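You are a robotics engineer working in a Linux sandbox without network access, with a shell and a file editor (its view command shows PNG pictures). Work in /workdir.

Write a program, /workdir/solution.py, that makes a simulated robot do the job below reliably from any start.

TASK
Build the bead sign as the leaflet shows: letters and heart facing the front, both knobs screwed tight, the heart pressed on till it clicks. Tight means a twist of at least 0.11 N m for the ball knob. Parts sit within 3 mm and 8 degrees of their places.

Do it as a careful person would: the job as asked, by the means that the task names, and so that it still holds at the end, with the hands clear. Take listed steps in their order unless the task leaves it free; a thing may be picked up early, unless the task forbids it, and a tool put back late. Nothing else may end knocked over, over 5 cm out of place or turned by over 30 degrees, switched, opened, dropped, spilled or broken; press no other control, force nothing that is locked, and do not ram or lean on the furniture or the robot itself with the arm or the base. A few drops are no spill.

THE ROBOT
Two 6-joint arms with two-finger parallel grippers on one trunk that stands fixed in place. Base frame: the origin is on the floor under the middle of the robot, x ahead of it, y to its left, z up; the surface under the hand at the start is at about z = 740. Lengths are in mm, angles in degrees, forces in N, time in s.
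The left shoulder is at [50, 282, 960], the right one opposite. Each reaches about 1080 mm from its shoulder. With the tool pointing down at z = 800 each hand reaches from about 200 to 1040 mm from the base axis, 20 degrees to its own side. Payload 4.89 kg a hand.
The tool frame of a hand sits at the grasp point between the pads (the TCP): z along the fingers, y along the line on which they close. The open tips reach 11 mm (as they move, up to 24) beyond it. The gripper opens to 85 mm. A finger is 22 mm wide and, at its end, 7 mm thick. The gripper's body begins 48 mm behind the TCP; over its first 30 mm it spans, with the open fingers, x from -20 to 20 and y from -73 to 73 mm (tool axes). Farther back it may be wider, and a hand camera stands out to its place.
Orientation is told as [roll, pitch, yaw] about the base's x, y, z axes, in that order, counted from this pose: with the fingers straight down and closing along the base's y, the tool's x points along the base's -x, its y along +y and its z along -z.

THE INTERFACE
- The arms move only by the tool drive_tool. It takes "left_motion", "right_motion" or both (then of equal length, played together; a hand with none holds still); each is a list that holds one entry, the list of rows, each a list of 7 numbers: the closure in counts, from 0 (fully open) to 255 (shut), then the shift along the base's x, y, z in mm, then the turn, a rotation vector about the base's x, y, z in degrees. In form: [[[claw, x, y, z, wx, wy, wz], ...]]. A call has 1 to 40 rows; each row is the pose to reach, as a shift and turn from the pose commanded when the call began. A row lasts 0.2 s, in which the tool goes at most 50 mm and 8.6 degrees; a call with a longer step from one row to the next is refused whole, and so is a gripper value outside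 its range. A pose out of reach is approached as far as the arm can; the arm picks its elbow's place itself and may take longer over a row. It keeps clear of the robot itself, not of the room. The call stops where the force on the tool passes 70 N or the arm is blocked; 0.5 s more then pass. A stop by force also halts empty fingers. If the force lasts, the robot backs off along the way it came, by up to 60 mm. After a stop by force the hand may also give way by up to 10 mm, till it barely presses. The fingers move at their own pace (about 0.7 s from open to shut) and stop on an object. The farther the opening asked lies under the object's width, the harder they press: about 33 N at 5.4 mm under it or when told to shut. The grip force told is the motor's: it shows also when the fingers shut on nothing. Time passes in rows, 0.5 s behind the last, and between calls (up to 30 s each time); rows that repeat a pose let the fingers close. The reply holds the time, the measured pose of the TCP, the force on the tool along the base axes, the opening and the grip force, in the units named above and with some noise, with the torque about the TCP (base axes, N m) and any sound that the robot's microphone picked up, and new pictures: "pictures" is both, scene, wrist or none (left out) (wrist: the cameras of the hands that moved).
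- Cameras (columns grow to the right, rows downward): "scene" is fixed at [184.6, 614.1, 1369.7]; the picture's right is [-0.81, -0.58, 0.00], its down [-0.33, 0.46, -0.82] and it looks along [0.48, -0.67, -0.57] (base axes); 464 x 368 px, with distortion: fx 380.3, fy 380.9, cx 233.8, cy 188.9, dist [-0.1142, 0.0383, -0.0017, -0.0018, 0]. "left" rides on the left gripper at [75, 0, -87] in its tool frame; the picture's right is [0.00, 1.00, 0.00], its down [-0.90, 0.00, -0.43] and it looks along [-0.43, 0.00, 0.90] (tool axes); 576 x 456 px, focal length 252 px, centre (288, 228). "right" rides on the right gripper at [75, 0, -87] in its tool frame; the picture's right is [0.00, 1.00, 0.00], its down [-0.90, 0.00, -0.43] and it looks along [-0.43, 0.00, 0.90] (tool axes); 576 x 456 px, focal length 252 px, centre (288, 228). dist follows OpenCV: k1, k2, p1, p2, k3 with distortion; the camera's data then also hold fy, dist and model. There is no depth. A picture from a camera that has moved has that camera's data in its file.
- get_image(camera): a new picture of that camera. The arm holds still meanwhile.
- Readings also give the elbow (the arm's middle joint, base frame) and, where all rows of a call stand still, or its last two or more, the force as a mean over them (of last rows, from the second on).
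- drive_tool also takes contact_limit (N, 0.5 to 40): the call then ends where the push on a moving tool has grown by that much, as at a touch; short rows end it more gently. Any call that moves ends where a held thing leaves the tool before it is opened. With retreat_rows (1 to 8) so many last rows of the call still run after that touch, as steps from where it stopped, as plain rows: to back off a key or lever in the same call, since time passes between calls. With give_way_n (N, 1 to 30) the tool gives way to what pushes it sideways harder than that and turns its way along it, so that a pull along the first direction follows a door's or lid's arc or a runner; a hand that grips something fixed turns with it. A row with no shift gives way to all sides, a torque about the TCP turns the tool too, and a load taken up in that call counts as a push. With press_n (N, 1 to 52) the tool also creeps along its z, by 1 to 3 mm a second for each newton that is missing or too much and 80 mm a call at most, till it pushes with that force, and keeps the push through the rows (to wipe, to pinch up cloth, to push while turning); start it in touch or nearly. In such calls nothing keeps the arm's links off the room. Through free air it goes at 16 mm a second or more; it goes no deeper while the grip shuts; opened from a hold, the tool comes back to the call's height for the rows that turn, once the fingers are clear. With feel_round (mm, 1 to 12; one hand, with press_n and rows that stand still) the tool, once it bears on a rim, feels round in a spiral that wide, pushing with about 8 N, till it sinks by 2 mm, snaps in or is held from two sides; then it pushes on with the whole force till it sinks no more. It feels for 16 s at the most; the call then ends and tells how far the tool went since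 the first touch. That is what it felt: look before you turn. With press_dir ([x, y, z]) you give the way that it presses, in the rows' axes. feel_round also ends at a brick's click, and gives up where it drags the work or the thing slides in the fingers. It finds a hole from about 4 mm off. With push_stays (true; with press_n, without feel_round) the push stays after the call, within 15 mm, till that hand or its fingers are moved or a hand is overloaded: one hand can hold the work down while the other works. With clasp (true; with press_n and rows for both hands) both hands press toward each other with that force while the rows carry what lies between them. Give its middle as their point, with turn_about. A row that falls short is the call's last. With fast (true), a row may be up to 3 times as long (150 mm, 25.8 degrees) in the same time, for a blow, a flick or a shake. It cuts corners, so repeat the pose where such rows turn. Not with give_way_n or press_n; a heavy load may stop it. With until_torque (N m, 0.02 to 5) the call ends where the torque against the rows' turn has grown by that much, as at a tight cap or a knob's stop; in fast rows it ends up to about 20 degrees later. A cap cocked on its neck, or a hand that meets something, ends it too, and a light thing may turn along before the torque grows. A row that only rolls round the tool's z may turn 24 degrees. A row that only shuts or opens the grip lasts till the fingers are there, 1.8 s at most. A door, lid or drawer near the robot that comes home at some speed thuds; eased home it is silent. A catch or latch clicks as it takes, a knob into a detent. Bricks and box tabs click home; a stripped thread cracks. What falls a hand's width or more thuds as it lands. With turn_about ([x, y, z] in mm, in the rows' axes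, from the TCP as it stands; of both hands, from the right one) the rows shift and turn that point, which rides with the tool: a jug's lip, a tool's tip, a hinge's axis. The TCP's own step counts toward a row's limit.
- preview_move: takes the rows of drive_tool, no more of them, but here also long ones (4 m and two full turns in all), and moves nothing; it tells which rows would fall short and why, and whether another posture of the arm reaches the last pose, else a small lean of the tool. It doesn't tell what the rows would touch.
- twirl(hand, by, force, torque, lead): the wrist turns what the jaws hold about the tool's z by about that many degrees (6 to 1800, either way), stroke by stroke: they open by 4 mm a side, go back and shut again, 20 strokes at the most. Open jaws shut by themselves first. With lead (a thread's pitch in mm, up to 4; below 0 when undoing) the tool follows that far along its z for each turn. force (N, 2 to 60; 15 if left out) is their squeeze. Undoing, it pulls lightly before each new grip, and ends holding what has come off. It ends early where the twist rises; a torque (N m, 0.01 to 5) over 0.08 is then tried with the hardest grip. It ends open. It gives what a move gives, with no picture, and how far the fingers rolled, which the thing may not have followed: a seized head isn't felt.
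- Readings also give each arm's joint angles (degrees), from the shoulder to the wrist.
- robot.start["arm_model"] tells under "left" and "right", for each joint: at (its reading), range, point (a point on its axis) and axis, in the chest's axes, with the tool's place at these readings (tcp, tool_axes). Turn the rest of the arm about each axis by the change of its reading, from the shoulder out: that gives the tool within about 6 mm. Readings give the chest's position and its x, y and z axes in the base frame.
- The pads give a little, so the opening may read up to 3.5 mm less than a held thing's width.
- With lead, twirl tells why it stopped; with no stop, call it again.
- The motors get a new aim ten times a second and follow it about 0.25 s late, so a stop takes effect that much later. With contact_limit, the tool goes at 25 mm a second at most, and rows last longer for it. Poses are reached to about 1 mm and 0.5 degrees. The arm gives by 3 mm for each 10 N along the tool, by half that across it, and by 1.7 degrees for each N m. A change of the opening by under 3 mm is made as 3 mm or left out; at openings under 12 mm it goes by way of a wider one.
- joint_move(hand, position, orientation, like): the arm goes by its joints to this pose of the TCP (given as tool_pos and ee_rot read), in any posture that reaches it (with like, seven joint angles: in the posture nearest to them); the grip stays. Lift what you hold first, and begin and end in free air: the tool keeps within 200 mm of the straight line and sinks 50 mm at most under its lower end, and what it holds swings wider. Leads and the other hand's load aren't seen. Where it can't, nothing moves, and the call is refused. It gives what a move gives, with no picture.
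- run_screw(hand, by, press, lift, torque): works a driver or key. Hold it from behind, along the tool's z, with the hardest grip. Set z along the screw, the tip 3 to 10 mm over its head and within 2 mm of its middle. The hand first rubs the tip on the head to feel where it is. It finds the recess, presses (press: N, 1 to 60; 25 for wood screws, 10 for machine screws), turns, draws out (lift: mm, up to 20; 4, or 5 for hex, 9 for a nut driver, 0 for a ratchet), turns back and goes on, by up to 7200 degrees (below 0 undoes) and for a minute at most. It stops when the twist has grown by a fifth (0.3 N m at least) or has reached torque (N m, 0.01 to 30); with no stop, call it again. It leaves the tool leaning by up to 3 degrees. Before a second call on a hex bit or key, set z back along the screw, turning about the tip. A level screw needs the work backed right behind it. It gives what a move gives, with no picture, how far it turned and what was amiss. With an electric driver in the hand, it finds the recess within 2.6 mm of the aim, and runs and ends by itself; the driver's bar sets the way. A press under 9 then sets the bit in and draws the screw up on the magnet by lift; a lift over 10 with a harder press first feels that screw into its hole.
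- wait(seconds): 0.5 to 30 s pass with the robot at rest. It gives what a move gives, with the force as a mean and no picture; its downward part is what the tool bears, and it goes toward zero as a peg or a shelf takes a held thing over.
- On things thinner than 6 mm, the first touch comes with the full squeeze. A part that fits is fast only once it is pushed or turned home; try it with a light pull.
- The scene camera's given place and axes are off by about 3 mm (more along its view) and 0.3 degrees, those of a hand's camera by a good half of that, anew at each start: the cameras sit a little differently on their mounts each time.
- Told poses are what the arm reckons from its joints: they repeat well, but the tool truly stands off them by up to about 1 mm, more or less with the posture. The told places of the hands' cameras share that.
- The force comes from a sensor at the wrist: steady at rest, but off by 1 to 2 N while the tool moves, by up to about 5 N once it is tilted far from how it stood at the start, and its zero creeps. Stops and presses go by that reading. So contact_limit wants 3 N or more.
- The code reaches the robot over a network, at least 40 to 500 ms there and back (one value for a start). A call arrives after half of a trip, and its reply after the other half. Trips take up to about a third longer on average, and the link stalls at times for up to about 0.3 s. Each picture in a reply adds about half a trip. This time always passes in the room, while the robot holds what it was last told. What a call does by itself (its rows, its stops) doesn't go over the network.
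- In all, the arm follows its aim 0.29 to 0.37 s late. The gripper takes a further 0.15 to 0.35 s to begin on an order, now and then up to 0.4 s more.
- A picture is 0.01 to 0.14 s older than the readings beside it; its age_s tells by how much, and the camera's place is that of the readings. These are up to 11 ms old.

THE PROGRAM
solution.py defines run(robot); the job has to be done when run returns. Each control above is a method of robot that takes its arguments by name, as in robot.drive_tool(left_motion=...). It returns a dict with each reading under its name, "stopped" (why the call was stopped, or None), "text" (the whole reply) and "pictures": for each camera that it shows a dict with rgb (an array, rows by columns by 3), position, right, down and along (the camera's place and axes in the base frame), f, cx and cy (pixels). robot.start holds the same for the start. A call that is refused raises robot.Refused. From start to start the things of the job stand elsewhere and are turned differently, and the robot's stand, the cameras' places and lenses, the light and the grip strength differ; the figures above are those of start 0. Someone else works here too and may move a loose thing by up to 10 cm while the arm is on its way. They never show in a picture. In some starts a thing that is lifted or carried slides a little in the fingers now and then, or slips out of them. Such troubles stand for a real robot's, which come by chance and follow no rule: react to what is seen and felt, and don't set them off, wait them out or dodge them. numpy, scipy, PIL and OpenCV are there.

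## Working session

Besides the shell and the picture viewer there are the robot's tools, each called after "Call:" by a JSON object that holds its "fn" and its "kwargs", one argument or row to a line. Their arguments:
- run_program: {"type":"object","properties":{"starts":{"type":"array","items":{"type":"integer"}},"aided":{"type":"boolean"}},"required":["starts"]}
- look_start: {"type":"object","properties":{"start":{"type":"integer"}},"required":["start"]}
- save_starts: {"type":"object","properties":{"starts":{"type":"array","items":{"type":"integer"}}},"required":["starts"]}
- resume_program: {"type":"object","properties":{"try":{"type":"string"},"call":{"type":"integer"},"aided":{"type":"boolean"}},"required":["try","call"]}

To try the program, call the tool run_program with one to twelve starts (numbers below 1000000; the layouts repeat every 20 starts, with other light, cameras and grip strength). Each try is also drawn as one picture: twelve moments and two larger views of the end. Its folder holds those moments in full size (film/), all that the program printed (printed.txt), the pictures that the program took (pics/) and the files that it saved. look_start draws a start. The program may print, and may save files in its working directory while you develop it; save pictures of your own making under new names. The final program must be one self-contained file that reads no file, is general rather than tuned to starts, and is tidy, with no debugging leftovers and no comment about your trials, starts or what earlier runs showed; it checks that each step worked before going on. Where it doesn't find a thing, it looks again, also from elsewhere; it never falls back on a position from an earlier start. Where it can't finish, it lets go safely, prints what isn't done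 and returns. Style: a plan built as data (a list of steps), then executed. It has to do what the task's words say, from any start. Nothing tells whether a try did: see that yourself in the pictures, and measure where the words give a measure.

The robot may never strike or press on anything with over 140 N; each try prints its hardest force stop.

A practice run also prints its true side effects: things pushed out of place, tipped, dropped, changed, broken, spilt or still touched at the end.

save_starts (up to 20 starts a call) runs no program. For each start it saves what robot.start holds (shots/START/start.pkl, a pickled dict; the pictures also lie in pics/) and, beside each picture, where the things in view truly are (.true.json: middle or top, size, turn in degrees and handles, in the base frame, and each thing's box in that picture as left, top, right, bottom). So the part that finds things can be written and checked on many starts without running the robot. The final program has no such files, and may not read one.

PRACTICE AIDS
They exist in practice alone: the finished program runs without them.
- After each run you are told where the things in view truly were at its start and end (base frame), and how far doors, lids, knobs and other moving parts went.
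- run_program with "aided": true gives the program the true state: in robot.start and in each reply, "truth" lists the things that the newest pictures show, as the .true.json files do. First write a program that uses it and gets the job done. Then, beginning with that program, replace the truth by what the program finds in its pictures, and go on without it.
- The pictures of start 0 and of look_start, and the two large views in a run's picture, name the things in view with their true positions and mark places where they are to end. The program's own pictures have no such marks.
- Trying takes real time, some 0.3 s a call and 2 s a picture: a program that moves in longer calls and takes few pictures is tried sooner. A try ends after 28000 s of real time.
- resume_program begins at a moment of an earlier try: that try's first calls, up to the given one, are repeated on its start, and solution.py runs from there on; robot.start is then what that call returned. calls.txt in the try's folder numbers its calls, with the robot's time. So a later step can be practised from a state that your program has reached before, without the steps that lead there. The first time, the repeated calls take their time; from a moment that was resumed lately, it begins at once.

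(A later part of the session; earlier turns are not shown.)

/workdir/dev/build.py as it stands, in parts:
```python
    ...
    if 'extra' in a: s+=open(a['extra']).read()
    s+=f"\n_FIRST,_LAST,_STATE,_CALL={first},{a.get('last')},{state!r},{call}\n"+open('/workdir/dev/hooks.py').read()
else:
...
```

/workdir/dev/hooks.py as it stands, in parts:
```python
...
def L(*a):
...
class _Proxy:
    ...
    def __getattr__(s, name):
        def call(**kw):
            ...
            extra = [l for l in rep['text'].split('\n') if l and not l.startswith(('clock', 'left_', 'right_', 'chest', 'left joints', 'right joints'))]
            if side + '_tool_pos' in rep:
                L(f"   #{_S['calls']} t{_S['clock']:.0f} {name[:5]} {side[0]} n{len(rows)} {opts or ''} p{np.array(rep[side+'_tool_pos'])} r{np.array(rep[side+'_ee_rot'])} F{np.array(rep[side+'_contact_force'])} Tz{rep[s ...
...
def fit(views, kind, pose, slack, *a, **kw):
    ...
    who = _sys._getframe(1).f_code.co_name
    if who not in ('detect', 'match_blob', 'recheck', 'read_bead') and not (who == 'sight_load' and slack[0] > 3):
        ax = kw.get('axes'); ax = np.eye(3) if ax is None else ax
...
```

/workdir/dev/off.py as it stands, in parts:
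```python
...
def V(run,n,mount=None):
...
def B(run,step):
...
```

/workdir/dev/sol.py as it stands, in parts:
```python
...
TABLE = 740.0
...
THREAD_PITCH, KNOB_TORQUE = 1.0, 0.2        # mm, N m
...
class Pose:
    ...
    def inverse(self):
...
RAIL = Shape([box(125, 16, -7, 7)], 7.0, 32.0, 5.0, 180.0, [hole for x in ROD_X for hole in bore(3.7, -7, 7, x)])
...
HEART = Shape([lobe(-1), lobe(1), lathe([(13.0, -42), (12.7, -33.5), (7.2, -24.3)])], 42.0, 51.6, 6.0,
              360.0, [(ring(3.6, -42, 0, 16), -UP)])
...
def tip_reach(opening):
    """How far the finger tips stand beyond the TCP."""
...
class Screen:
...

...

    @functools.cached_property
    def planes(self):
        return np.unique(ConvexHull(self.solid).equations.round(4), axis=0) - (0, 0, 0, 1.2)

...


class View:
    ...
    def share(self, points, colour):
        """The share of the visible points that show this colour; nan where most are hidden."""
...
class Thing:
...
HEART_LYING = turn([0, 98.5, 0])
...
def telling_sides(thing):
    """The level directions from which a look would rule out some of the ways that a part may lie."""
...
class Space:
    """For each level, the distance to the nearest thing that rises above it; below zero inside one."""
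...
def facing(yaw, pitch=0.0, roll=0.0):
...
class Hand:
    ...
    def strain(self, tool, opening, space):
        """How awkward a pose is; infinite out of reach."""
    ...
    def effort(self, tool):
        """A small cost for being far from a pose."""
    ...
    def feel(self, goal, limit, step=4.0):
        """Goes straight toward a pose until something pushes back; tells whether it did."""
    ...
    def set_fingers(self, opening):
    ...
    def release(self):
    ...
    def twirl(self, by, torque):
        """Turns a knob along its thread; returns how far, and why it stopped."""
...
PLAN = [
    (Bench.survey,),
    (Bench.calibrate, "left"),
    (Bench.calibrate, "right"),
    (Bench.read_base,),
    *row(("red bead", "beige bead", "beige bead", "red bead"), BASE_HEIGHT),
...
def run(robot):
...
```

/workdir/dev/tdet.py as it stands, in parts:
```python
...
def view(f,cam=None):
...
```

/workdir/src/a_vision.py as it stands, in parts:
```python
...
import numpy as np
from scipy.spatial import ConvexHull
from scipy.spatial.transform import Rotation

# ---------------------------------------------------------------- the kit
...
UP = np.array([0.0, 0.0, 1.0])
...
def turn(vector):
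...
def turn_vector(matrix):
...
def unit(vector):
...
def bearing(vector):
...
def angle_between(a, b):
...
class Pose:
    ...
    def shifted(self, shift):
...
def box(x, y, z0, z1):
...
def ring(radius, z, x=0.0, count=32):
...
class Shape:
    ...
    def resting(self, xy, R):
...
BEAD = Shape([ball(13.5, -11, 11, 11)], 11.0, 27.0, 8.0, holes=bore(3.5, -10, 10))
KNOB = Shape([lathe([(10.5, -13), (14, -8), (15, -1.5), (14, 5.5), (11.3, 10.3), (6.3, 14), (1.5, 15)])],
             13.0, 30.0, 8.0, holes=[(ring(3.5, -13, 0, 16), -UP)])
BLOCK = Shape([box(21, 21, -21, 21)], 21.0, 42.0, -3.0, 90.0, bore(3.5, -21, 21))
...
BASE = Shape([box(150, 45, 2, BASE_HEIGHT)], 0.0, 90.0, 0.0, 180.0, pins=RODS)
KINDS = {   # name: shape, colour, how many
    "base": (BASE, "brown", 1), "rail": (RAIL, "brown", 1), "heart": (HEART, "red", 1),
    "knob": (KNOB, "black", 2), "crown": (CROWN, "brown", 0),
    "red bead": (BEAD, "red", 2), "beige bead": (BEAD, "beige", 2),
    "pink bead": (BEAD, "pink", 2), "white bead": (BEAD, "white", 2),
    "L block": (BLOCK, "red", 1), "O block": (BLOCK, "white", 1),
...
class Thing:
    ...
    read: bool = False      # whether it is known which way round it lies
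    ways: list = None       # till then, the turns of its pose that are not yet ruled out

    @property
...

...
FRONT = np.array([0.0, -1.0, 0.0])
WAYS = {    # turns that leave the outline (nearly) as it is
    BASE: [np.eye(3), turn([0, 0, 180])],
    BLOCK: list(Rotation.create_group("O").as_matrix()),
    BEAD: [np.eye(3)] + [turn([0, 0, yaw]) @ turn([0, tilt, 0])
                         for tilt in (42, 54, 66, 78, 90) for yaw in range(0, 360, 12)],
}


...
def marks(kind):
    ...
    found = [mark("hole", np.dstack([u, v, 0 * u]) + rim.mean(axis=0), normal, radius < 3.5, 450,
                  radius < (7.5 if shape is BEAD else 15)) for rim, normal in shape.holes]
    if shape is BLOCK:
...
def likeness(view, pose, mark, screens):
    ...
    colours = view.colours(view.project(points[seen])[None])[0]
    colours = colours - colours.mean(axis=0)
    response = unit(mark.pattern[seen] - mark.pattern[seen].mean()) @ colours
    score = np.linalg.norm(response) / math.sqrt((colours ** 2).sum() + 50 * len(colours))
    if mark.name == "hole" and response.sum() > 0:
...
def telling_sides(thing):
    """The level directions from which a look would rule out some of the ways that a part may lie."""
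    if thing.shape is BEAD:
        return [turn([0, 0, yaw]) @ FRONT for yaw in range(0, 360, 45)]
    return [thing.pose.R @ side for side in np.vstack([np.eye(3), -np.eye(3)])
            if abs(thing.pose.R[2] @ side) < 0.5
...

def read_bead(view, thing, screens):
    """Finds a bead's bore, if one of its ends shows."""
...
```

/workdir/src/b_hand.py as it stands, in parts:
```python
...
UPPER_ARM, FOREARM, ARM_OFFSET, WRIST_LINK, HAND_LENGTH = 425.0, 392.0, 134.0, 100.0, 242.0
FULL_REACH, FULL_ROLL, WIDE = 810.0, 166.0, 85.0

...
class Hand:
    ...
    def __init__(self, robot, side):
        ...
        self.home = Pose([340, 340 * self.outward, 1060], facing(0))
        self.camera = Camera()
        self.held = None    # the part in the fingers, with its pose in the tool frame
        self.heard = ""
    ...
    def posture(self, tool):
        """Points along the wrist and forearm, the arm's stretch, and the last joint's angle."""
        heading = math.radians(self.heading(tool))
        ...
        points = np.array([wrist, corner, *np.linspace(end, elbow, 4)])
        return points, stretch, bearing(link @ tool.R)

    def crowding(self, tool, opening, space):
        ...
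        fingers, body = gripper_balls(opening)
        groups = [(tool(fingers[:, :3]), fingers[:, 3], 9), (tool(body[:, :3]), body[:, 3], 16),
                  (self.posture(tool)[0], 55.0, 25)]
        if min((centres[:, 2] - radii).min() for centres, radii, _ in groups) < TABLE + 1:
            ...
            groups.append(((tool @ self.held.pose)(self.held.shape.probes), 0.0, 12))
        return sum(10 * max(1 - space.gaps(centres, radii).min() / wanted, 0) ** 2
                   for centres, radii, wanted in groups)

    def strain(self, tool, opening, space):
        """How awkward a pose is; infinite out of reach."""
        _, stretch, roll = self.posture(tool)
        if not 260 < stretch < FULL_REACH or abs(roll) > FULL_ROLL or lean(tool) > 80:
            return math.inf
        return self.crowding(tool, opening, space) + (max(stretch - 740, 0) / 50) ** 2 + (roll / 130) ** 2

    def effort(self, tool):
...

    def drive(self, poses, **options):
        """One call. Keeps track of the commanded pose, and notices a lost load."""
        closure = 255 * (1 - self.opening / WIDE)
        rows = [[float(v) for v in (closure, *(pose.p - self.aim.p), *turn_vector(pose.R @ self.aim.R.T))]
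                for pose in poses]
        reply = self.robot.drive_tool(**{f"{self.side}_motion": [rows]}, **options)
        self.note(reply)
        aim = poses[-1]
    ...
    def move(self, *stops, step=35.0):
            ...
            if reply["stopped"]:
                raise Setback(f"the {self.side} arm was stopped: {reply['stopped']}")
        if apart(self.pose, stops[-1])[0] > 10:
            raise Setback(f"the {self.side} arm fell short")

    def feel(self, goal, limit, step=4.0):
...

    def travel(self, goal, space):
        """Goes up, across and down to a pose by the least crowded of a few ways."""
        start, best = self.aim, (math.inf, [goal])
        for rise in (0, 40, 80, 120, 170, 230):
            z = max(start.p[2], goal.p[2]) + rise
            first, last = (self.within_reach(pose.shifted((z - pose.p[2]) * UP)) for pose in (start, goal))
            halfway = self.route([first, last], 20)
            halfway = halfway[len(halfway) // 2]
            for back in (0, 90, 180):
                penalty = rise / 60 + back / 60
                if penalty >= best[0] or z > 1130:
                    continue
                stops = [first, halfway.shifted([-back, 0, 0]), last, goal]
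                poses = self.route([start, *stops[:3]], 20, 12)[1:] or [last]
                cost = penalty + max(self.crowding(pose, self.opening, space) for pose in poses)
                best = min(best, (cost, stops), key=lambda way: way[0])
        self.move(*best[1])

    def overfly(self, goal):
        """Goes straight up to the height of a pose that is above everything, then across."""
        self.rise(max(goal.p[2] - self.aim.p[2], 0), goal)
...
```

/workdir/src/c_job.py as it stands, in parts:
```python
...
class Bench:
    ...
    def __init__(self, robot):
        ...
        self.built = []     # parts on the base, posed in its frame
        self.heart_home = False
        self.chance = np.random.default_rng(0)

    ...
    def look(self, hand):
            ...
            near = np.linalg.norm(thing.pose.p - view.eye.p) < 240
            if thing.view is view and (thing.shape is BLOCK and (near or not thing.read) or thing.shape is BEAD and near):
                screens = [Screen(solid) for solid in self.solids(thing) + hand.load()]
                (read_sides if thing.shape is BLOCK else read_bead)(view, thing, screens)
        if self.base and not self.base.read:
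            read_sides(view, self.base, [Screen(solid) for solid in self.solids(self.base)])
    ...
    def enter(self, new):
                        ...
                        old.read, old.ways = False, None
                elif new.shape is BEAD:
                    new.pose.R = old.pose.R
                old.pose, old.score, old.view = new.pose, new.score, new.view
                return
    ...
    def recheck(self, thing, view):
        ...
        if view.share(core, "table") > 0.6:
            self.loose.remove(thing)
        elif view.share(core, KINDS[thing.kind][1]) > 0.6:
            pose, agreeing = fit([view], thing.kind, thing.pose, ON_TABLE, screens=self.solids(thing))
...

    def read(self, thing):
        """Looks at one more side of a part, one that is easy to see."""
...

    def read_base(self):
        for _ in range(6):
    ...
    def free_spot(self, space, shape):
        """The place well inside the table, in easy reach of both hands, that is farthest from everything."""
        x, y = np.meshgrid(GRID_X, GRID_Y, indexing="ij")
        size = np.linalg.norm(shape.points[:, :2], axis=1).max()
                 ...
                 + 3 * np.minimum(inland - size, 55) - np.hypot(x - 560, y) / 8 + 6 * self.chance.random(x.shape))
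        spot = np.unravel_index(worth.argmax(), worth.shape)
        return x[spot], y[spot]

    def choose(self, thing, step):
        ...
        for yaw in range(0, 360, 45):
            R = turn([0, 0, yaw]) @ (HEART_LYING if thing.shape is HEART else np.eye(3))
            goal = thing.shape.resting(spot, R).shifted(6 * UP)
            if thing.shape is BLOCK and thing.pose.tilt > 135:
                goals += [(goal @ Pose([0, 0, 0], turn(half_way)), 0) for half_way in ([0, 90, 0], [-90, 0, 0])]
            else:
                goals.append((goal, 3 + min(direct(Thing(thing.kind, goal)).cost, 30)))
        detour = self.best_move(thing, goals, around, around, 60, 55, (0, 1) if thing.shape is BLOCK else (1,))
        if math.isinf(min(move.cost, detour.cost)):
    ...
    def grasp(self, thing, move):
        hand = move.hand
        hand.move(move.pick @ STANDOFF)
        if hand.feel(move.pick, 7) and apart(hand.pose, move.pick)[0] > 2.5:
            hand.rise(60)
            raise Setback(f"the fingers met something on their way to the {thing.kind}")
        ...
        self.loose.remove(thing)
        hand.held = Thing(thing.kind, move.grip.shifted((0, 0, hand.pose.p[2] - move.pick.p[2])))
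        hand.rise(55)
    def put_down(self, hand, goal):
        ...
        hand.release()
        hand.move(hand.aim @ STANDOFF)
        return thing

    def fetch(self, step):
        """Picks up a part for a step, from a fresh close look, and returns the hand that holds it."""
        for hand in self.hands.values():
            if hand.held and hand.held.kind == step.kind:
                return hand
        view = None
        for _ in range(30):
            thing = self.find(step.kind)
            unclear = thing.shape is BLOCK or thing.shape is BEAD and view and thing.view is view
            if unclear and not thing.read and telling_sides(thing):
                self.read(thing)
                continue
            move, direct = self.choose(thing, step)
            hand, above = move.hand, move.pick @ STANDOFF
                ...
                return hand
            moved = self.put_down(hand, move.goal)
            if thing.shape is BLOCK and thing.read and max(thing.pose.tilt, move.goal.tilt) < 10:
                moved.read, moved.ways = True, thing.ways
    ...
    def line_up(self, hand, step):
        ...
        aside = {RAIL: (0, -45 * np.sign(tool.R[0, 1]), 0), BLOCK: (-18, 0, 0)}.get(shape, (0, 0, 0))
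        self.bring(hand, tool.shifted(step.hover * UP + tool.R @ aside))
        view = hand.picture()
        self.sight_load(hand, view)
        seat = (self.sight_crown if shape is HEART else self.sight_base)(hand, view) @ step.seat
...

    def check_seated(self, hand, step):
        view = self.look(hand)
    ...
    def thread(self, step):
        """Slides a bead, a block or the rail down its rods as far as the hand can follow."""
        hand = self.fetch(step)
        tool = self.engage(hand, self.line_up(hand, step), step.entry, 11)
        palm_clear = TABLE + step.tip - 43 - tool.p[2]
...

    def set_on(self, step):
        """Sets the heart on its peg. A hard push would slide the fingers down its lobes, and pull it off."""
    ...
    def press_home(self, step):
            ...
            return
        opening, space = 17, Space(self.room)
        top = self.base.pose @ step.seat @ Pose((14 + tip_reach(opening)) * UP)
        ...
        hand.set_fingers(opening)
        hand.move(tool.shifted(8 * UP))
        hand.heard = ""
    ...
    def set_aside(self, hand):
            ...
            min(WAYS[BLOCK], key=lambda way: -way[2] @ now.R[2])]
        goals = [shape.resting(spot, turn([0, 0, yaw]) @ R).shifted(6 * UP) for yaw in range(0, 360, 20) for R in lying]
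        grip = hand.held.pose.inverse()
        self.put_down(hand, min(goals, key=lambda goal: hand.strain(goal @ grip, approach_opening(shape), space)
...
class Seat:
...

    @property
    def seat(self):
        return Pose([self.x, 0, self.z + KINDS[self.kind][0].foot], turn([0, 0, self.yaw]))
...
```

```bash
cd /workdir; python3 - <<'E'
s=open('src/b_hand.py').read()
def rep(a,b):
    global s
    assert s.count(a)==1,(s.count(a),a); s=s.replace(a,b)
rep("FULL_REACH, FULL_ROLL, WIDE = 810.0, 166.0, 85.0","FULL_REACH, FULL_ROLL, FULL_FOLD, WIDE = 810.0, 166.0, 0.76, 85.0")
rep("""        self.camera = Camera()
        self.held""","""        self.other_arm = self.skeleton(self.home) * (1, -1, 1)      # where it waits
        self.barred = []    # poses that turned out to be out of reach
        self.camera = Camera()
        self.held""")
rep('''        """Points along the wrist and forearm, the arm's stretch, and the last joint's angle."""''',
    '''        """Points along the wrist and forearm, the arm's stretch, the last joint's angle,
        and how far the hand folds back toward the forearm."""''')
rep('''        return points, stretch, bearing(link @ tool.R)
''','''        return points, stretch, bearing(link @ tool.R), self.outward * across @ tool.R[:, 2]

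    def skeleton(self, tool):
        return np.vstack([self.posture(tool)[0], tool([(0, 0, 0), (0, 0, -80), (0, 0, -160), (60, 0, -100)])])
''')
rep('''        groups = [(tool(fingers[:, :3]), fingers[:, 3], 9), (tool(body[:, :3]), body[:, 3], 16),
                  (self.posture(tool)[0], 55.0, 25)]''','''        skeleton = self.skeleton(tool)
        groups = [(tool(fingers[:, :3]), fingers[:, 3], 9), (tool(body[:, :3]), body[:, 3], 16),
                  (skeleton[:6], 55.0, 25)]''')
rep('''        return sum(10 * max(1 - space.gaps(centres, radii).min() / wanted, 0) ** 2
                   for centres, radii, wanted in groups)
''','''        gaps = [space.gaps(centres, radii).min() / wanted for centres, radii, wanted in groups]
        gaps.append((cdist(skeleton, self.other_arm).min() - 175) / 35)
        return sum(10 * max(1 - gap, 0) ** 2 for gap in gaps)
''')
rep('''        _, stretch, roll = self.posture(tool)
        if not 260 < stretch < FULL_REACH or abs(roll) > FULL_ROLL or lean(tool) > 80:
            return math.inf
        return self.crowding(tool, opening, space) + (max(stretch - 740, 0) / 50) ** 2 + (roll / 130) ** 2
''','''        _, stretch, roll, fold = self.posture(tool)
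        if not 260 < stretch < FULL_REACH or abs(roll) > FULL_ROLL or fold > FULL_FOLD or lean(tool) > 80:
            return math.inf
        if any(np.less(apart(tool, pose), (90, 20)).all() for pose in self.barred):
            return math.inf
        return (self.crowding(tool, opening, space) + (max(stretch - 740, 0) / 50) ** 2 + (roll / 130) ** 2
                + (max(fold - 0.6, 0) / 0.1) ** 2)
''')
rep('''    def drive(self, poses, **options):
        """One call. Keeps track of the commanded pose, and notices a lost load."""
        closure = 255 * (1 - self.opening / WIDE)
        rows = [[float(v) for v in (closure, *(pose.p - self.aim.p), *turn_vector(pose.R @ self.aim.R.T))]
                for pose in poses]
        reply = self.robot.drive_tool(**{f"{self.side}_motion": [rows]}, **options)
''','''    def motion(self, poses):
        rows, last = [], np.zeros(3)
        for pose in poses:
            short = turn_vector(pose.R @ self.aim.R.T)
            last = min((short, short - 360 * unit(short)), key=lambda vector: np.linalg.norm(vector - last))
            rows.append([float(v) for v in (255 * (1 - self.opening / WIDE), *(pose.p - self.aim.p), *last)])
        return {f"{self.side}_motion": [rows]}

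    def reaches(self, stops):
        poses = self.route([self.aim, *stops], 120, 25)
        return "fall short" not in self.robot.preview_move(**self.motion(poses))["text"]

    def drive(self, poses, **options):
        """One call. Keeps track of the commanded pose, and notices a lost load."""
        reply = self.robot.drive_tool(**self.motion(poses), **options)
''')
rep('''                raise Setback(f"the {self.side} arm was stopped: {reply['stopped']}")
        if apart(self.pose, stops[-1])[0] > 10:
            raise Setback(f"the {self.side} arm fell short")
''','''                raise Setback(f"the {self.side} arm was stopped: {reply['stopped']}")
            if np.greater(apart(self.pose, chunk[-1]), (10, 6)).any():
                raise Setback(f"the {self.side} arm fell short")
''')
old=s[s.index("    def travel(self"):s.index("    def overfly(")]
rep(old,'''    def travel(self, goal, space):
        """Goes up, across and down to a pose by the least crowded of a few ways."""
        start, ways = self.aim, []
        for rise, back in itertools.product((0, 40, 80, 120, 170, 230), (0, 90, 180)):
            z = max(start.p[2], goal.p[2]) + rise
            if rise and z > 1130:
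                break
            first, last = (self.within_reach(pose.shifted((z - pose.p[2]) * UP)) for pose in (start, goal))
            across = self.route([first, last], 20)
            stops = [first, across[len(across) // 2].shifted([-back, 0, 0]), last, goal]
            poses = self.route([start, *stops[:3]], 20, 12)[1:] or [last]
            ways.append(((rise + back) / 60 + max(self.crowding(pose, self.opening, space) for pose in poses), stops))
        ways.sort(key=lambda way: way[0])
        for cost, stops in ways[:5]:
            if cost < ways[0][0] + 5 and self.reaches(stops):
                return self.move(*stops)
        self.barred.append(goal)
        raise Setback(f"the {self.side} arm has no way there")

''')
open('src/b_hand.py','w').write(s)
s=open('src/a_vision.py').read()
rep("from scipy.spatial import ConvexHull\n","from scipy.spatial import ConvexHull\nfrom scipy.spatial.distance import cdist\n")
open('src/a_vision.py','w').write(s)
E
python3 dev/build.py; cat > /tmp/k.py <<'E'
import sys,time; sys.path.insert(0,'/workdir/dev')
from off import *
def misfits(view, thing, ways):
    points, normals = contour(view, thing.solids()[0], 1.5)
    pixels = view.project(points)
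    offsets, _ = find_edges(view, pixels, normals, np.ones(len(points), bool), KINDS[thing.kind][1], 4)
    around = ring(1, 0, count=48)[:, :2]
    def reach(px): return (px @ around.T).max(axis=0)
    errors = reach(pixels + offsets[:, None] * normals) - [reach(view.project(thing.pose.p + thing.shape.points @ R.T)) for R in ways]
    basis = np.column_stack([around, np.ones(48)])
    errors -= errors @ basis @ np.linalg.pinv(basis)
    return errors.std(axis=1)
W=[np.eye(3)]+[turn([0,0,y])@turn([0,t,0]) for t in (55,81,97,119,143,168) for y in range(0,360,10)]
def test(run,n):
    v=V(run,n)
    for t in detect(v):
        d=np.linalg.norm(t.pose.p-v.eye.p)
        if t.shape is KNOB and d<260:
            tr=min((x for x in v.truth if x['name']=='ball knob'),key=lambda x:np.linalg.norm(x['centre']-t.pose.p))
            m=misfits(v,t,W); h=np.array([likeness(v,Pose(t.pose.p,R),marks('knob')[0],[])[0] for R in W])
            f=lambda i:f"t{Pose([0,0,0],W[i]).tilt:.0f}y{bearing(W[i][:,2]):.0f}"
            i,j=m.argmin(),h.argmax()
            print(run[2:3]+run[-1],n,f"d{d:.0f} view{angle_between(v.eye.p-t.pose.p,UP):.0f} true{tr['tilt']} | up {m[0]:.2f} best {m[i]:.2f} {f(i)} n<+.1:{(m<m[i]+.1).sum()} med {np.median(m):.2f} | hole {h[j]:.2f} {f(j)} m{m[j]:.2f}")
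for n in range(60,81): test('020_start1',n)
for r in ('020_start2','020_start3','020_start6','020_start7'):
    for f in sorted(glob.glob(f'/workdir/runs/{r}/v*.pkl'))[-16:]: test(r,int(f[-7:-4]))
E
python3 /tmp/k.py
```

```text
ok 1646
01 64 d182 view24 true0 | up 0.13 best 0.13 t0y0 n<+.1:8 med 0.64 | hole 0.32 t143y-150 m0.42
01 66 d182 view24 true0 | up 0.08 best 0.08 t0y0 n<+.1:5 med 0.63 | hole 0.31 t119y-140 m0.81
01 69 d182 view25 true97 | up 0.43 best 0.24 t97y20 n<+.1:8 med 0.76 | hole 0.31 t97y10 m0.34
01 71 d182 view25 true97 | up 0.44 best 0.20 t97y40 n<+.1:3 med 0.76 | hole 0.40 t97y40 m0.20
01 73 d183 view25 true97 | up 0.62 best 0.18 t97y40 n<+.1:3 med 0.75 | hole 0.37 t97y40 m0.18
01 77 d179 view23 true97 | up 0.53 best 0.23 t97y60 n<+.1:7 med 0.76 | hole 0.37 t97y60 m0.23
01 79 d183 view25 true97 | up 0.69 best 0.23 t97y60 n<+.1:1 med 0.75 | hole 0.30 t119y-110 m0.81
02 56 d219 view43 true0 | up 0.72 best 0.64 t97y160 n<+.1:23 med 1.12 | hole 0.30 t119y-110 m1.24
02 65 d178 view25 true0 | up 0.11 best 0.11 t0y0 n<+.1:6 med 0.65 | hole 0.31 t119y-100 m0.80
02 65 d182 view27 true0 | up 0.16 best 0.16 t0y0 n<+.1:1 med 0.91 | hole 0.31 t119y0 m1.10
02 67 d179 view24 true0 | up 0.12 best 0.12 t0y0 n<+.1:6 med 0.66 | hole 0.31 t143y-170 m0.39
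03 59 d183 view24 true0 | up 0.20 best 0.20 t0y0 n<+.1:32 med 0.57 | hole 0.30 t119y-50 m0.80
03 59 d179 view21 true0 | up 0.20 best 0.20 t0y0 n<+.1:5 med 0.83 | hole 0.31 t119y-160 m1.01
03 61 d183 view24 true0 | up 0.09 best 0.09 t0y0 n<+.1:4 med 0.62 | hole 0.31 t119y40 m0.74
06 62 d179 view25 true0 | up 0.15 best 0.15 t0y0 n<+.1:8 med 0.68 | hole 0.32 t119y-100 m0.84
06 64 d179 view25 true0 | up 0.09 best 0.09 t0y0 n<+.1:5 med 0.63 | hole 0.32 t119y-150 m0.81
07 86 d217 view42 true0 | up 0.14 best 0.14 t0y0 n<+.1:2 med 0.83 | hole 0.29 t119y-140 m0.94
07 86 d179 view25 true0 | up 0.15 best 0.15 t0y0 n<+.1:9 med 0.67 | hole 0.31 t119y-100 m0.86
07 88 d180 view25 true0 | up 0.08 best 0.08 t0y0 n<+.1:5 med 0.64 | hole 0.32 t119y-140 m0.83
```

```bash
cd /workdir; python3 - <<'E'
s=open('src/a_vision.py').read()
def rep(a,b):
    global s
    assert s.count(a)==1,(s.count(a),a); s=s.replace(a,b)
rep('''    ways: list = None       # till then, the turns of its pose that are not yet ruled out
''','''    ways: list = None       # of a block or the base: the turns of its pose that are not ruled out
    doubts: np.ndarray = 0  # of a round part: the evidence against each way that it may lie
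''')
rep('''WAYS = {    # turns that leave the outline (nearly) as it is
    BASE: [np.eye(3), turn([0, 0, 180])],
    BLOCK: list(Rotation.create_group("O").as_matrix()),
    BEAD: [np.eye(3)] + [turn([0, 0, yaw]) @ turn([0, tilt, 0])
                         for tilt in (42, 54, 66, 78, 90) for yaw in range(0, 360, 12)],
}
''','''

def tipped(*tilts):
    return [np.eye(3)] + [turn([0, 0, yaw]) @ turn([0, tilt, 0]) for tilt in tilts for yaw in range(0, 360, 10)]


WAYS = {    # turns that leave the outline (nearly) as it is
    BASE: [np.eye(3), turn([0, 0, 180])],
    BLOCK: list(Rotation.create_group("O").as_matrix()),
    BEAD: tipped(45, 56, 67, 78, 90),
    KNOB: tipped(55, 81, 97, 119, 143, 168),
}
''')
rep("radius < (7.5 if shape is BEAD else 15))","radius < (15 if shape is BLOCK else 7.5))")
rep('''    colours = colours - colours.mean(axis=0)
''','''    grain = (2 + 0.04 * colours.mean()) ** 2
    colours = colours - colours.mean(axis=0)
''')
rep("(colours ** 2).sum() + 50 * len(colours)","(colours ** 2).sum() + grain * len(colours)")
rep('''    if thing.shape is BEAD:
        return [turn([0, 0, yaw]) @ FRONT for yaw in range(0, 360, 45)]
''','''    if not thing.shape.period:
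        sides = [turn([0, 0, yaw]) @ FRONT for yaw in range(0, 360, 45)]
        return [side for side in sides if side @ unit((thing.view.eye.p - thing.pose.p) * (1, 1, 0)) < 0.4]
''')
s=s[:s.index("def read_bead(")]+'''def outline_misfits(view, thing, ways):
    """How far, in pixels, the outline of a round part is from the one that each way would give."""
    around = ring(1, 0, count=48)[:, :2]
    points, normals = contour(view, thing.solids()[0], 1.5)
    pixels = view.project(points)
    offsets, _ = find_edges(view, pixels, normals, np.ones(len(points), bool), KINDS[thing.kind][1], 4)
    outlines = [pixels + offsets[:, None] * normals]
    outlines += [view.project(Pose(thing.pose.p, R)(thing.shape.points)) for R in ways]
    extents = np.array([(outline @ around.T).max(axis=0) for outline in outlines])
    errors, shifts = extents[1:] - extents[0], np.column_stack([around, np.ones(len(around))])
    return (errors - errors @ shifts @ np.linalg.pinv(shifts)).std(axis=1)


def read_round(view, thing, screens):
    """Weighs the ways that a bead or a knob may lie, by its outline and by its hole."""
    ways = np.array(WAYS[thing.shape])
    if view.in_sight(thing.solids()[0], screens).all():
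        misfits = outline_misfits(view, thing, ways)
        holes = [max(likeness(view, Pose(thing.pose.p, R), mark, screens) for mark in marks(thing.kind)) for R in ways]
        against = [-12 * max(score - 0.4, 0) if score > 0.2 else must_show for score, must_show in holes]
        thing.doubts = thing.doubts + 10 * np.minimum(misfits, 0.6) + against
        best = ways[thing.doubts.argmin()]
        likeness_of_axes = ways[:, :, 2] @ best[:, 2]
        rivals = (np.abs(likeness_of_axes) if thing.shape is BEAD else likeness_of_axes) < 0.88
        thing.read = thing.doubts[rivals].min() > thing.doubts.min() + 1.5
        slack = (*ON_TABLE[:5], 0.03)
        thing.pose, _ = fit([view], thing.kind, thing.shape.resting(thing.pose.p, best), slack, (4, 3, 2))
'''
open('src/a_vision.py','w').write(s)
s=open('src/c_job.py').read()
rep('''            if thing.view is view and (thing.shape is BLOCK and (near or not thing.read) or thing.shape is BEAD and near):
                screens = [Screen(solid) for solid in self.solids(thing) + hand.load()]
                (read_sides if thing.shape is BLOCK else read_bead)(view, thing, screens)
''','''            if thing.view is view and thing.shape in WAYS and (near or thing.shape is BLOCK and not thing.read):
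                screens = [Screen(solid) for solid in self.solids(thing) + hand.load()]
                (read_sides if thing.shape is BLOCK else read_round)(view, thing, screens)
''')
rep('''                elif new.shape is BEAD:
                    new.pose.R = old.pose.R
''','''                elif not new.shape.period:
                    new.pose = new.shape.resting(new.pose.p, old.pose.R)
''')
open('src/c_job.py','w').write(s)
E
python3 dev/build.py; cat > dev/tround.py <<'E'
import sys,time; sys.path.insert(0,'/workdir/dev')
from off import *
NM={'ball knob':'knob'}; S={}; t0=time.time()
for run in sorted(glob.glob(f'/workdir/runs/{sys.argv[1]}*')):
    r=run.split('/')[-1]
    for f in sorted(glob.glob(run+'/v*.pkl'))[18:]:
        n=int(f[-7:-4]); v=V(r,n)
        T=[x for x in v.truth if ('bead' in x['name'] or 'knob' in x['name']) and x['centre'][2]<760 and np.linalg.norm(x['centre']-v.eye.p)<235 and v.in_sight(x['centre']+box(16,16,-14,14)).all()]
        if not T: continue
        D=detect(v)
        for x in T:
            k=NM.get(x['name'],x['name'].replace(' sign','')); c=[t for t in D if t.kind==k and np.linalg.norm(x['centre']-t.pose.p)<12]
            if not c: S.setdefault('missed',[]).append(f"{r[-1]}/{n}{k[0]}t{x['tilt']}"); continue
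            t=c[0]; sc=t.score; read_round(v,t,[Screen(s) for o in D if o is not t for s in o.solids()])
            tt=min(x['tilt'],180-x['tilt']) if 'bead' in k else x['tilt']
            key=(k,'up' if tt<10 else 'tilt','read' if t.read else 'open','ok' if abs(t.pose.tilt-tt)<15 else 'WRONG')
            S.setdefault(key,[]).append(f"{r[-1]}/{n}:{tt}>{t.pose.tilt:.0f} s{sc:.2f} e{np.linalg.norm(t.pose.p-x['centre']):.1f}")
for k in sorted(S,key=str): print(k,len(S[k]),S[k][:6] if 'WRONG' in k or 'tilt' in k or k=='missed' else '')
print(time.time()-t0)
E
python3 dev/tround.py 020
```

```text
ok 1670
('beige bead', 'up', 'read', 'ok') 17 
('knob', 'tilt', 'open', 'ok') 1 ['1/69:97>97 s0.87 e0.5']
('knob', 'tilt', 'read', 'ok') 4 ['1/71:97>97 s0.85 e0.9', '1/73:97>97 s0.79 e1.2', '1/77:97>97 s0.81 e0.9', '1/79:97>97 s0.78 e1.0']
('knob', 'up', 'open', 'WRONG') 1 ['3/20:0>168 s0.96 e2.2']
('knob', 'up', 'open', 'ok') 14 
('knob', 'up', 'read', 'ok') 2 
('pink bead', 'up', 'read', 'ok') 32 
('red bead', 'up', 'read', 'ok') 17 
('white bead', 'up', 'read', 'ok') 31 
19.24697732925415
```

```bash
cd /workdir; cat > dev/tseat.py <<'E'
import sys,re; sys.path.insert(0,'/workdir/dev')
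from off import *
S={}
for run in sorted(glob.glob(f'/workdir/runs/{sys.argv[1]}*')):
    r=run.split('/')[-1]; F=pickle.load(open(run+'/fits.pkl','rb')); step=None
    for line in open(run+'/log.txt'):
        if line.startswith('== step'): step=int(line.split()[2])
        m=re.search(r'fit\[check_seated\].* v(\d+) ',line)
        if not m: continue
        n=int(m[1]); v=V(r,n); b=B(r,step)
        for tag,k in (('on',step),('off',step+1),('off',step+2),('off',step+4)):
            if k>19: continue
            st=PLAN[k][1]; seat=b.base.pose@st.seat
            scr=b.mounted()+([] if tag=='on' else Thing(PLAN[step][1].kind,b.base.pose@PLAN[step][1].seat).solids())
            pose,ag=fit([v],st.kind,seat,(1,1,5,.3,.3,5),screens=scr); _,ag0=fit([v],st.kind,seat,(1,1,5,.3,.3,5))
            sh=v.share(seat(0.6*KINDS[st.kind][0].probes),KINDS[st.kind][1])
            if not math.isnan(sh): S.setdefault((st.kind.split()[-1],tag),[]).append((ag,ag0,sh,apart(pose,seat)[0],min(ag,sh)))
for k in sorted(S):
    a=np.array(S[k]); print(k,len(a),'min',a.min(0),'med',np.median(a,0),'max',a.max(0))
E
python3 dev/tseat.py 020
```

```text
('bead', 'off') 80 min [0. 0. 0. 0. 0.] med [0.19 0.19 0.04 3.82 0.03] max [ 0.37  0.39  0.96 11.02  0.34]
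('bead', 'on') 44 min [0.58 0.58 0.79 0.18 0.58] med [0.73 0.73 1.   1.02 0.73] max [0.81 0.81 1.   2.43 0.81]
('block', 'off') 70 min [0.02 0.02 0.   0.65 0.  ] med [0.15 0.15 0.   3.06 0.  ] max [ 0.31  0.31  0.49 15.86  0.2 ]
('block', 'on') 22 min [0.87 0.87 0.92 0.49 0.87] med [0.94 0.94 0.97 1.28 0.93] max [0.97 0.97 1.   3.81 0.94]
('heart', 'off') 4 min [0.35 0.35 0.   2.17 0.  ] med [0.43 0.43 0.54 2.67 0.43] max [0.58 0.58 0.58 2.87 0.53]
('heart', 'on') 3 min [0.89 0.87 0.83 1.36 0.83] med [0.89 0.89 0.83 1.57 0.83] max [0.92 0.93 0.83 1.76 0.83]
('knob', 'off') 20 min [0.   0.   0.03 0.   0.  ] med [0.15 0.18 0.09 6.8  0.07] max [ 0.41  0.36  1.   10.74  0.36]
('rail', 'off') 15 min [0.22 0.22 0.02 0.46 0.02] med [0.42 0.42 0.06 6.18 0.06] max [ 0.68  0.68  0.26 10.09  0.26]
('rail', 'on') 5 min [0.65 0.65 0.98 0.45 0.65] med [0.77 0.77 0.99 0.95 0.77] max [0.8  0.8  0.99 1.36 0.8 ]
```

```bash
cd /workdir; grep -h "twirl" runs/019_*/log.txt runs/020_*/log.txt | sed -E 's/.*w[0-9.]+ //' | sed -E 's/[0-9.-]+/N/g' | sort | uniq -c | cut -c1-260; grep -h "twirl" runs/020_*/log.txt | grep -oE "rolled: [0-9.]+" | tr '\n' ' '; grep -h "press_n" runs/019_*/log.txt runs/020_*/log.txt | cut -c1-220
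```

```text
     26 fingers rolled: N | strokes: N
     13 fingers rolled: N | strokes: N | stopped: the twist at the wrist rose to the torque asked for
rolled: 1130.0 rolled: 900.0 rolled: 128.0 rolled: 980.0 rolled: 900.0 rolled: 278.0 rolled: 960.0 rolled: 900.0 rolled: 304.0 rolled: 1110.0 rolled: 900.0 rolled: 129.0 rolled: 1130.0 rolled: 900.0 rolled: 129.0 rolled: 1120.0 rolled: 900.0 rolled: 126.0 rolled: 1130.0 rolled: 900.0 rolled: 126.0 rolled: 1120.0 rolled: 900.0 rolled: 127.0 rolled: 1140.0 rolled: 900.0 rolled: 126.0    #351 t1188 drive r n5 {'press_n': 15} p[714.4 -76.6 958.8] r[-0.2 -0.3  4.3] F[-1.7 -0.7 15.5] Tz0.000 w17.2 heard: snap
   #409 t1220 drive l n5 {'press_n': 15} p[633.6  -9.7 958.5] r[-0.2 -0.1 -3.4] F[-2.5  2.2 14.9] Tz-0.040 w16.8 heard: snap
   #354 t1120 drive r n5 {'press_n': 15} p[635.1 -69.6 958.6] r[-0.4 -0.3  0. ] F[-1.5  0.2 14.8] Tz0.000 w17.2 heard: snap
   #364 t1212 drive r n5 {'press_n': 15} p[734.3 -95.6 958.8] r[-0.3 -0.3 -3.1] F[-2.5  0.  15.6] Tz-0.020 w17.6 heard: snap
   #435 t1422 drive r n5 {'press_n': 15} p[643.3 -78.6 958.8] r[-0.2 -0.5  4.4] F[-1.2 -0.7 14. ] Tz0.010 w17.2 heard: snap
```

```bash
cd /workdir; python3 - <<'E'
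s=open('src/c_job.py').read()
def rep(a,b):
    global s
    assert s.count(a)==1,(s.count(a),a); s=s.replace(a,b)
def between(a,b,new):
    global s
    i=s.index(a); j=s.index(b,i); s=s[:i]+new+s[j:]
rep("        self.heart_home = False\n","        self.begun = None   # the latest step whose part has been over the base\n        self.heart_home = False\n")
between("    def read(self, thing):","    def read_base(",'''    def face(self, point, sides, depth):
        """Brings a camera before one of the sides of something, one that is easy to see."""
        space, looks = self.space(), []
        for side, hand, askew, pitch, height in itertools.product(
                sides, self.hands.values(), (0, -30, 30), (-25, -10), (120, 180)):
            tool = Pose(point + depth * side + height * UP, facing(bearing(-side) + askew, pitch))
            cost = hand.strain(tool, WIDE, space) + abs(askew) / 30 + pitch / 10 + height / 100
            looks.append((cost + hand.effort(tool) + 3 * self.chance.random(), hand, tool))
        cost, hand, tool = min(looks, key=lambda look: look[0])
        if math.isinf(cost):
            raise Setback("no camera can be brought there")
        hand.set_fingers(WIDE)
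        self.bring(hand, tool)
        return hand

    def read(self, thing):
        """Looks at one more side of a part."""
        point = np.array([*thing.pose.p[:2], TABLE + 20])
        self.look(self.face(point, telling_sides(thing), 45 if thing.shape is BASE else 21))

''')
rep('''            R = turn([0, 0, yaw]) @ (HEART_LYING if thing.shape is HEART else np.eye(3))
            goal = thing.shape.resting(spot, R).shifted(6 * UP)
            if thing.shape is BLOCK and thing.pose.tilt > 135:
                goals += [(goal @ Pose([0, 0, 0], turn(half_way)), 0) for half_way in ([0, 90, 0], [-90, 0, 0])]
            else:
                goals.append((goal, 3 + min(direct(Thing(thing.kind, goal)).cost, 30)))
''','''            if thing.shape in (BLOCK, KNOB) and thing.pose.tilt > 105:     # too far to turn over in one go
                goals += [(spot(yaw, turn(half_way)), 0) for half_way in ([0, 90, 0], [-90, 0, 0])]
            else:
                goal = spot(yaw, HEART_LYING if thing.shape is HEART else np.eye(3))
                goals.append((goal, 3 + min(direct(Thing(thing.kind, goal)).cost, 30)))
''')
rep('''        """The place well inside the table, in easy reach of both hands, that is farthest from everything."""
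''','''        """Finds a place well inside the table, in easy reach of both hands and far from everything.

        Returns a function that gives the pose of a part just above it, by its yaw and the way it lies.
        """
''')
rep('''        spot = np.unravel_index(worth.argmax(), worth.shape)
        return x[spot], y[spot]
''','''        xy = x.flat[worth.argmax()], y.flat[worth.argmax()]
        return lambda yaw, R: shape.resting(xy, turn([0, 0, yaw]) @ R).shifted(6 * UP)
''')
rep('''        goals = [shape.resting(spot, turn([0, 0, yaw]) @ R).shifted(6 * UP) for yaw in range(0, 360, 20) for R in lying]
''','''        goals = [spot(yaw, R) for yaw in range(0, 360, 20) for R in lying]
''')
rep('''        hand.move(move.pick @ STANDOFF)
        if hand.feel(''','''        hand.move(move.pick @ STANDOFF)
        self.loose.remove(thing)
        if hand.feel(''')
rep('''        self.loose.remove(thing)
        hand.held = Thing(''','''        hand.held = Thing(''')
rep('''        view = None
        for _ in range(30):
            thing = self.find(step.kind)
            unclear = thing.shape is BLOCK or thing.shape is BEAD and view and thing.view is view
            if unclear and not thing.read and telling_sides(thing):
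                self.read(thing)
                continue
''','''        view, side_looks = None, 0
        for _ in range(40):
            thing = self.find(step.kind)
            unclear = thing.shape is BLOCK or not thing.shape.period and view and thing.view is view and side_looks < 3
            if unclear and not thing.read and telling_sides(thing):
                self.read(thing)
                side_looks += 1
                continue
''')
rep('''            moved = self.put_down(hand, move.goal)
''','''            moved, side_looks = self.put_down(hand, move.goal), 0
''')
rep('''        self.bring(hand, tool.shifted(step.hover * UP + tool.R @ aside))
''','''        self.bring(hand, tool.shifted(step.hover * UP + tool.R @ aside))
        self.begun = step
''')
between("    def check_seated(self","    def set_on(",'''    def is_on(self, hand, step):
        """Looks whether a part is in its place, and if so counts it as built."""
        part, seat = Thing(step.kind, step.seat), self.base.pose @ step.seat
        self.built = [thing for thing in self.built if thing.pose is not step.seat]
        screens = self.mounted()
        self.built.append(part)
        view = self.look(hand)
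        pose, agreeing = fit([view], step.kind, seat, (1, 1, 5, 0.3, 0.3, 5), screens=screens)
        coloured = view.share(pose(0.6 * part.shape.probes), KINDS[step.kind][1])
        if not (agreeing > 0.45 and coloured > 0.65 and apart(pose, seat)[0] < 9):
            self.built.remove(part)
        return part in self.built

    def check_on(self, hand, step):
        if not self.is_on(hand, step):
            raise Setback(f"the {step.kind} is not in its place")

    def came_on(self, step):
        """After a setback over the base: whether the part, which no hand holds any more, is on all the same."""
        if self.begun is not step or any(hand.held for hand in self.hands.values()):
            return False
        sides = [sign * self.base.pose.R @ FRONT for sign in (1, -1)]
        return any(self.is_on(self.face(self.base.pose(step.seat.p), sides, 21), step) for _ in range(2))

    def reach_over(self, pose, spins, opening):
        """Brings the better placed hand, pointing down, above a pose; returns it with the tool's pose there."""
        space = Space(self.room)
        ways = [(hand, Pose(pose.p, facing(pose.yaw + spin))) for hand in self.hands.values() for spin in spins]
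        hand, tool = min(ways, key=lambda way: way[0].strain(way[1], opening, space) + way[0].effort(way[1]))
        self.bring(hand, tool.shifted(50 * UP))
        hand.set_fingers(opening)
        return hand, tool

    def thread(self, step):
        """Slides a bead, a block or the rail down its rods as far as the hand can follow."""
        if self.came_on(step):
            return
        hand = self.fetch(step)
        tool = self.engage(hand, self.line_up(hand, step), step.entry, 11)
        palm_clear = TABLE + step.tip - 43 - tool.p[2]
        end = tool.shifted(max(palm_clear, -1) * UP)
        for _ in range(5):
            if not hand.feel(end, 6) or hand.pose.p[2] < end.p[2] + 3.5:
                break
            end = end.shifted((hand.pose.p - end.p + 0.2 * hand.force) * (1, 1, 0))
        hand.release()
        hand.move(tool.shifted(step.hover * UP))
        self.check_on(hand, step)

    def start_knob(self, step):
        """A knob drops only a little onto its rod, so the tip's height is first felt beside the hole."""
        hand = self.fetch(step)
        seat = self.line_up(hand, step)
        beside = seat @ hand.held.pose.inverse() @ Pose([0, 4.5, 0])
        entry = step.entry - self.tap(hand, beside, step.entry, 3)
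        hand.rise(3)
        return hand, self.engage(hand, seat, entry, 1.3)

    def screw_on(self, step):
        """Turns a knob till it is tight; takes it off again if it binds too soon."""
        if self.came_on(step):
            above = self.base.pose @ step.seat @ Pose((tip_reach(KNOB.width) - KNOB.bite + 3) * UP)
            hand, tool = self.reach_over(above, range(0, 360, 30), approach_opening(KNOB))
            hand.feel(tool, 6)
        else:
            hand, tool = self.start_knob(step)
        knob, turned, stop = hand.held, 0.0, ""
        while turned < 3600 and not stop:
            more, stop = hand.twirl(1440, KNOB_TORQUE)
            turned += more if stop else max(more, 360)
            hand.move(Pose([*tool.p[:2], hand.aim.p[2]], facing(hand.aim.yaw + 180)))
        bound = knob and "twist" in stop and turned < 1200
        if bound:
            hand.twirl(-turned - 360, 2 * KNOB_TORQUE)
            hand.set_fingers(0)
            if not hand.feel(hand.aim.shifted(10 * UP), 4, 1):
                hand.held = knob
                raise Setback("the knob ran on askew")
        hand.set_fingers(approach_opening(KNOB))
        hand.rise(40)
        if bound or "torque" not in stop:
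            raise Setback(f"the knob did not come tight: {stop}")
        self.check_on(hand, step)

''')
rep('''        hand = self.fetch(step)
        seat, hand.heard =''','''        if self.came_on(step):
            return
        hand = self.fetch(step)
        seat, hand.heard =''')
rep('''        hand.move(hand.aim @ STANDOFF)
        self.check_seated(hand, step)''','''        hand.move(hand.aim @ STANDOFF)
        self.check_on(hand, step)''')
between("        opening, space = 17","        hand.move(tool.shifted(8",'''        hand, tool = self.reach_over(self.base.pose @ step.seat @ Pose((14 + tip_reach(17)) * UP), (0, 180), 17)
''')
rep('''        for hand in self.hands.values():
            hand.rise(max(TABLE + 240 - hand.aim.p[2], 0))
''','''        for hand in self.hands.values():
            if hand.aim.p[2] < TABLE + 240:
                with contextlib.suppress(Setback):
                    hand.rise(TABLE + 240 - hand.aim.p[2])
''')
rep('''    @property
    def seat(self):''','''    @functools.cached_property
    def seat(self):''')
open('src/c_job.py','w').write(s)
s=open('dev/hooks.py').read()
s=s.replace("'read_bead'","'read_round'").replace("if side + '_tool_pos' in rep:","if name == 'preview_move':\n                if 'short' in rep['text']: L('   !! PREVIEW', rep['text'][:200])\n            elif side + '_tool_pos' in rep:")
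s=s.replace("f'{t.pose.tilt","f'{t.pose.tilt")
open('dev/hooks.py','w').write(s)
E
cat > dev/x5.py <<'E'

# deliberate drops for testing
_DROPS = {}
_lu = Bench.line_up
def _line_up(self, hand, step):
    key = (step.kind, step.x)
    if key not in _DROPS and step.kind.split()[0] in _WHICH:
        _DROPS[key] = 1
        rng = np.random.default_rng(int(abs(hand.aim.p[0] * 100)))
        spot = self.free_spot(self.space(), hand.held.shape)(0, np.eye(3))
        flat = hand.held.shape is RAIL
        tool = Pose([*spot.p[:2], TABLE + rng.uniform(100, 170)], facing(hand.aim.yaw + 180, rng.uniform(25, 50) * rng.choice([-1, 1])))
        self.bring(hand, tool)
        hand.opening = 70; hand.held, kind = None, hand.held.kind
        hand.drive([hand.aim] * 4)
        raise Setback(f'TEST drop {kind}')
    return _lu(self, hand, step)
_line_up.__name__ = 'line_up'
Bench.line_up = _line_up
_WHICH = ('red', 'beige', 'L', 'O', 'V', 'E', 'white')
E
python3 dev/build.py extra=dev/x5.py last=12; head -20 runs/020_start3/calls.txt | cut -c1-150 | head -5
```

```text
ok 1744
1 3.2 s drive_tool
2 5.2 s drive_tool
3 6.4 s drive_tool
4 10.0 s drive_tool
5 11.2 s drive_tool
```

Call:
{"fn": "run_program", "kwargs": {
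  "starts": [9,10],
  "aided": true
}}

```text
start 9: the program ran to its end; ended at 688 s after 321 calls; force stops 0; side effects: none; picture: runs/022_start9/film.png
truly, at the start (base frame, mm): sign base middle [584.0, -22.0, 814.0], turned -86.0 degrees; red sign bead middle [381.0, -138.0, 751.0], turned -79.0 degrees; beige sign bead middle [583.0, -400.0, 751.0], turned -91.0 degrees; beige sign bead middle [737.0, -123.0, 751.0], turned -104.0 degrees; red sign bead middle [528.0, -318.0, 751.0], turned -118.0 degrees; pink sign bead middle [491.0, -414.0, 751.0], turned 11.0 degrees; white sign bead middle [555.0, -224.0, 751.0], turned -26.0 degrees; white sign bead middle [653.0, -313.0, 751.0], turned -10.0 degrees; pink sign bead middle [435.0, -334.0, 751.0], turned -124.0 degrees; red letter block middle [484.0, 242.0, 761.0], turned 159.0 degrees; white letter block middle [705.0, 69.0, 761.0], turned -172.0 degrees; pink letter block middle [411.0, 370.0, 761.0], turned 144.0 degrees; grey letter block middle [681.0, -6.0, 761.0], turned 16.0 degrees; top rail middle [463.0, -85.0, 754.0], turned 94.0 degrees; ball knob middle [749.0, -250.0, 754.0], turned -64.0 degrees; ball knob middle [702.0, -358.0, 754.0], turned -79.0 degrees
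truly, at the end (base frame, mm): sign base middle [584.0, -22.0, 814.0], turned -86.0 degrees; red sign bead middle [578.0, 77.0, 789.0], turned -170.0 degrees; beige sign bead middle [587.0, -55.0, 789.0], turned -142.0 degrees; beige sign bead middle [582.0, 11.0, 789.0], turned 168.0 degrees; red sign bead middle [590.0, -121.0, 789.0], turned -48.0 degrees; pink sign bead middle [491.0, -414.0, 751.0], turned 11.0 degrees; white sign bead middle [555.0, -224.0, 751.0], turned -26.0 degrees; white sign bead middle [653.0, -313.0, 751.0], turned -10.0 degrees; pink sign bead middle [435.0, -334.0, 751.0], turned -124.0 degrees; red letter block middle [434.0, 194.0, 761.0], turned -77.0 degrees; white letter block middle [705.0, 69.0, 761.0], turned -172.0 degrees; pink letter block middle [411.0, 370.0, 761.0], turned 144.0 degrees; grey letter block middle [681.0, -6.0, 761.0], turned 16.0 degrees; top rail middle [463.0, -85.0, 754.0], turned 94.0 degrees; ball knob middle [749.0, -250.0, 754.0], turned -64.0 degrees; ball knob middle [702.0, -358.0, 754.0], turned -79.0 degrees
Setback: TEST drop red bead
Setback: TEST drop beige bead
Setback: TEST drop beige bead
Setback: TEST drop red bead
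Setback: TEST drop L block
Setback: the right arm has no way there
Setback: the right arm has no way there
Setback: the L block is out of reach
Setback: the L block is out of reach
Not done: thread L block; thread O block; thread V block; thread E block
calls 321 clock 687.6 cpu 42 taps 4

start 10: the program ran to its end; ended at 1004 s after 487 calls; force stops 0; side effects: ls block1 on the floor; picture: runs/022_start10/film.png
truly, at the start (base frame, mm): sign base middle [733.0, -27.0, 814.0], turned -88.0 degrees; red sign bead middle [560.0, -246.0, 751.0], turned -149.0 degrees; beige sign bead middle [567.0, -378.0, 751.0], turned -107.0 degrees; beige sign bead middle [760.0, -233.0, 751.0], turned -167.0 degrees; red sign bead middle [695.0, -333.0, 751.0], turned -69.0 degrees; pink sign bead middle [666.0, -397.0, 751.0], turned -124.0 degrees; white sign bead middle [647.0, -241.0, 751.0], turned -72.0 degrees; white sign bead middle [819.0, -331.0, 751.0], turned -65.0 degrees; pink sign bead middle [569.0, -302.0, 751.0], turned -2.0 degrees; red letter block middle [613.0, 157.0, 761.0], turned 107.0 degrees; white letter block middle [849.0, -16.0, 761.0], turned -104.0 degrees; pink letter block middle [835.0, 109.0, 761.0], turned -132.0 degrees; grey letter block middle [806.0, 199.0, 761.0], turned -3.0 degrees; top rail middle [583.0, -87.0, 754.0], turned -61.0 degrees; ball knob middle [874.0, -214.0, 754.0], turned 171.0 degrees; ball knob middle [887.0, -292.0, 754.0], turned -95.0 degrees
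truly, at the end (base frame, mm): sign base middle [733.0, -27.0, 814.0], turned -88.0 degrees; beige sign bead middle [734.0, -59.0, 789.0], turned -57.0 degrees; beige sign bead middle [732.0, 7.0, 789.0], turned -156.0 degrees; red sign bead middle [736.0, -125.0, 789.0], turned -148.0 degrees; pink sign bead middle [666.0, -397.0, 751.0], turned -124.0 degrees; white sign bead middle [647.0, -241.0, 751.0], turned -72.0 degrees; white sign bead middle [819.0, -331.0, 751.0], turned -65.0 degrees; pink sign bead middle [569.0, -302.0, 751.0], turned -2.0 degrees; red letter block middle [730.0, 72.0, 821.0], turned -88.0 degrees; white letter block middle [493.0, -116.0, 21.0], turned -74.0 degrees; pink letter block middle [835.0, 109.0, 761.0], turned -132.0 degrees; grey letter block middle [806.0, 199.0, 761.0], turned -3.0 degrees; top rail middle [583.0, -87.0, 754.0], turned -61.0 degrees; ball knob middle [874.0, -214.0, 754.0], turned 171.0 degrees; ball knob middle [887.0, -292.0, 754.0], turned -95.0 degrees; heart topper middle [744.0, 347.0, 750.0], turned 100.0 degrees
Setback: TEST drop red bead
Setback: TEST drop beige bead
Setback: TEST drop beige bead
Setback: TEST drop red bead
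Setback: TEST drop L block
slid L block [4.2 0.6]
Setback: TEST drop O block
Setback: no O block is to be seen
Setback: no O block is to be seen
Setback: no O block is to be seen
Setback: no O block is to be seen
Not done: thread O block; thread V block; thread E block
calls 487 clock 1003.8 cpu 71 taps 8
```

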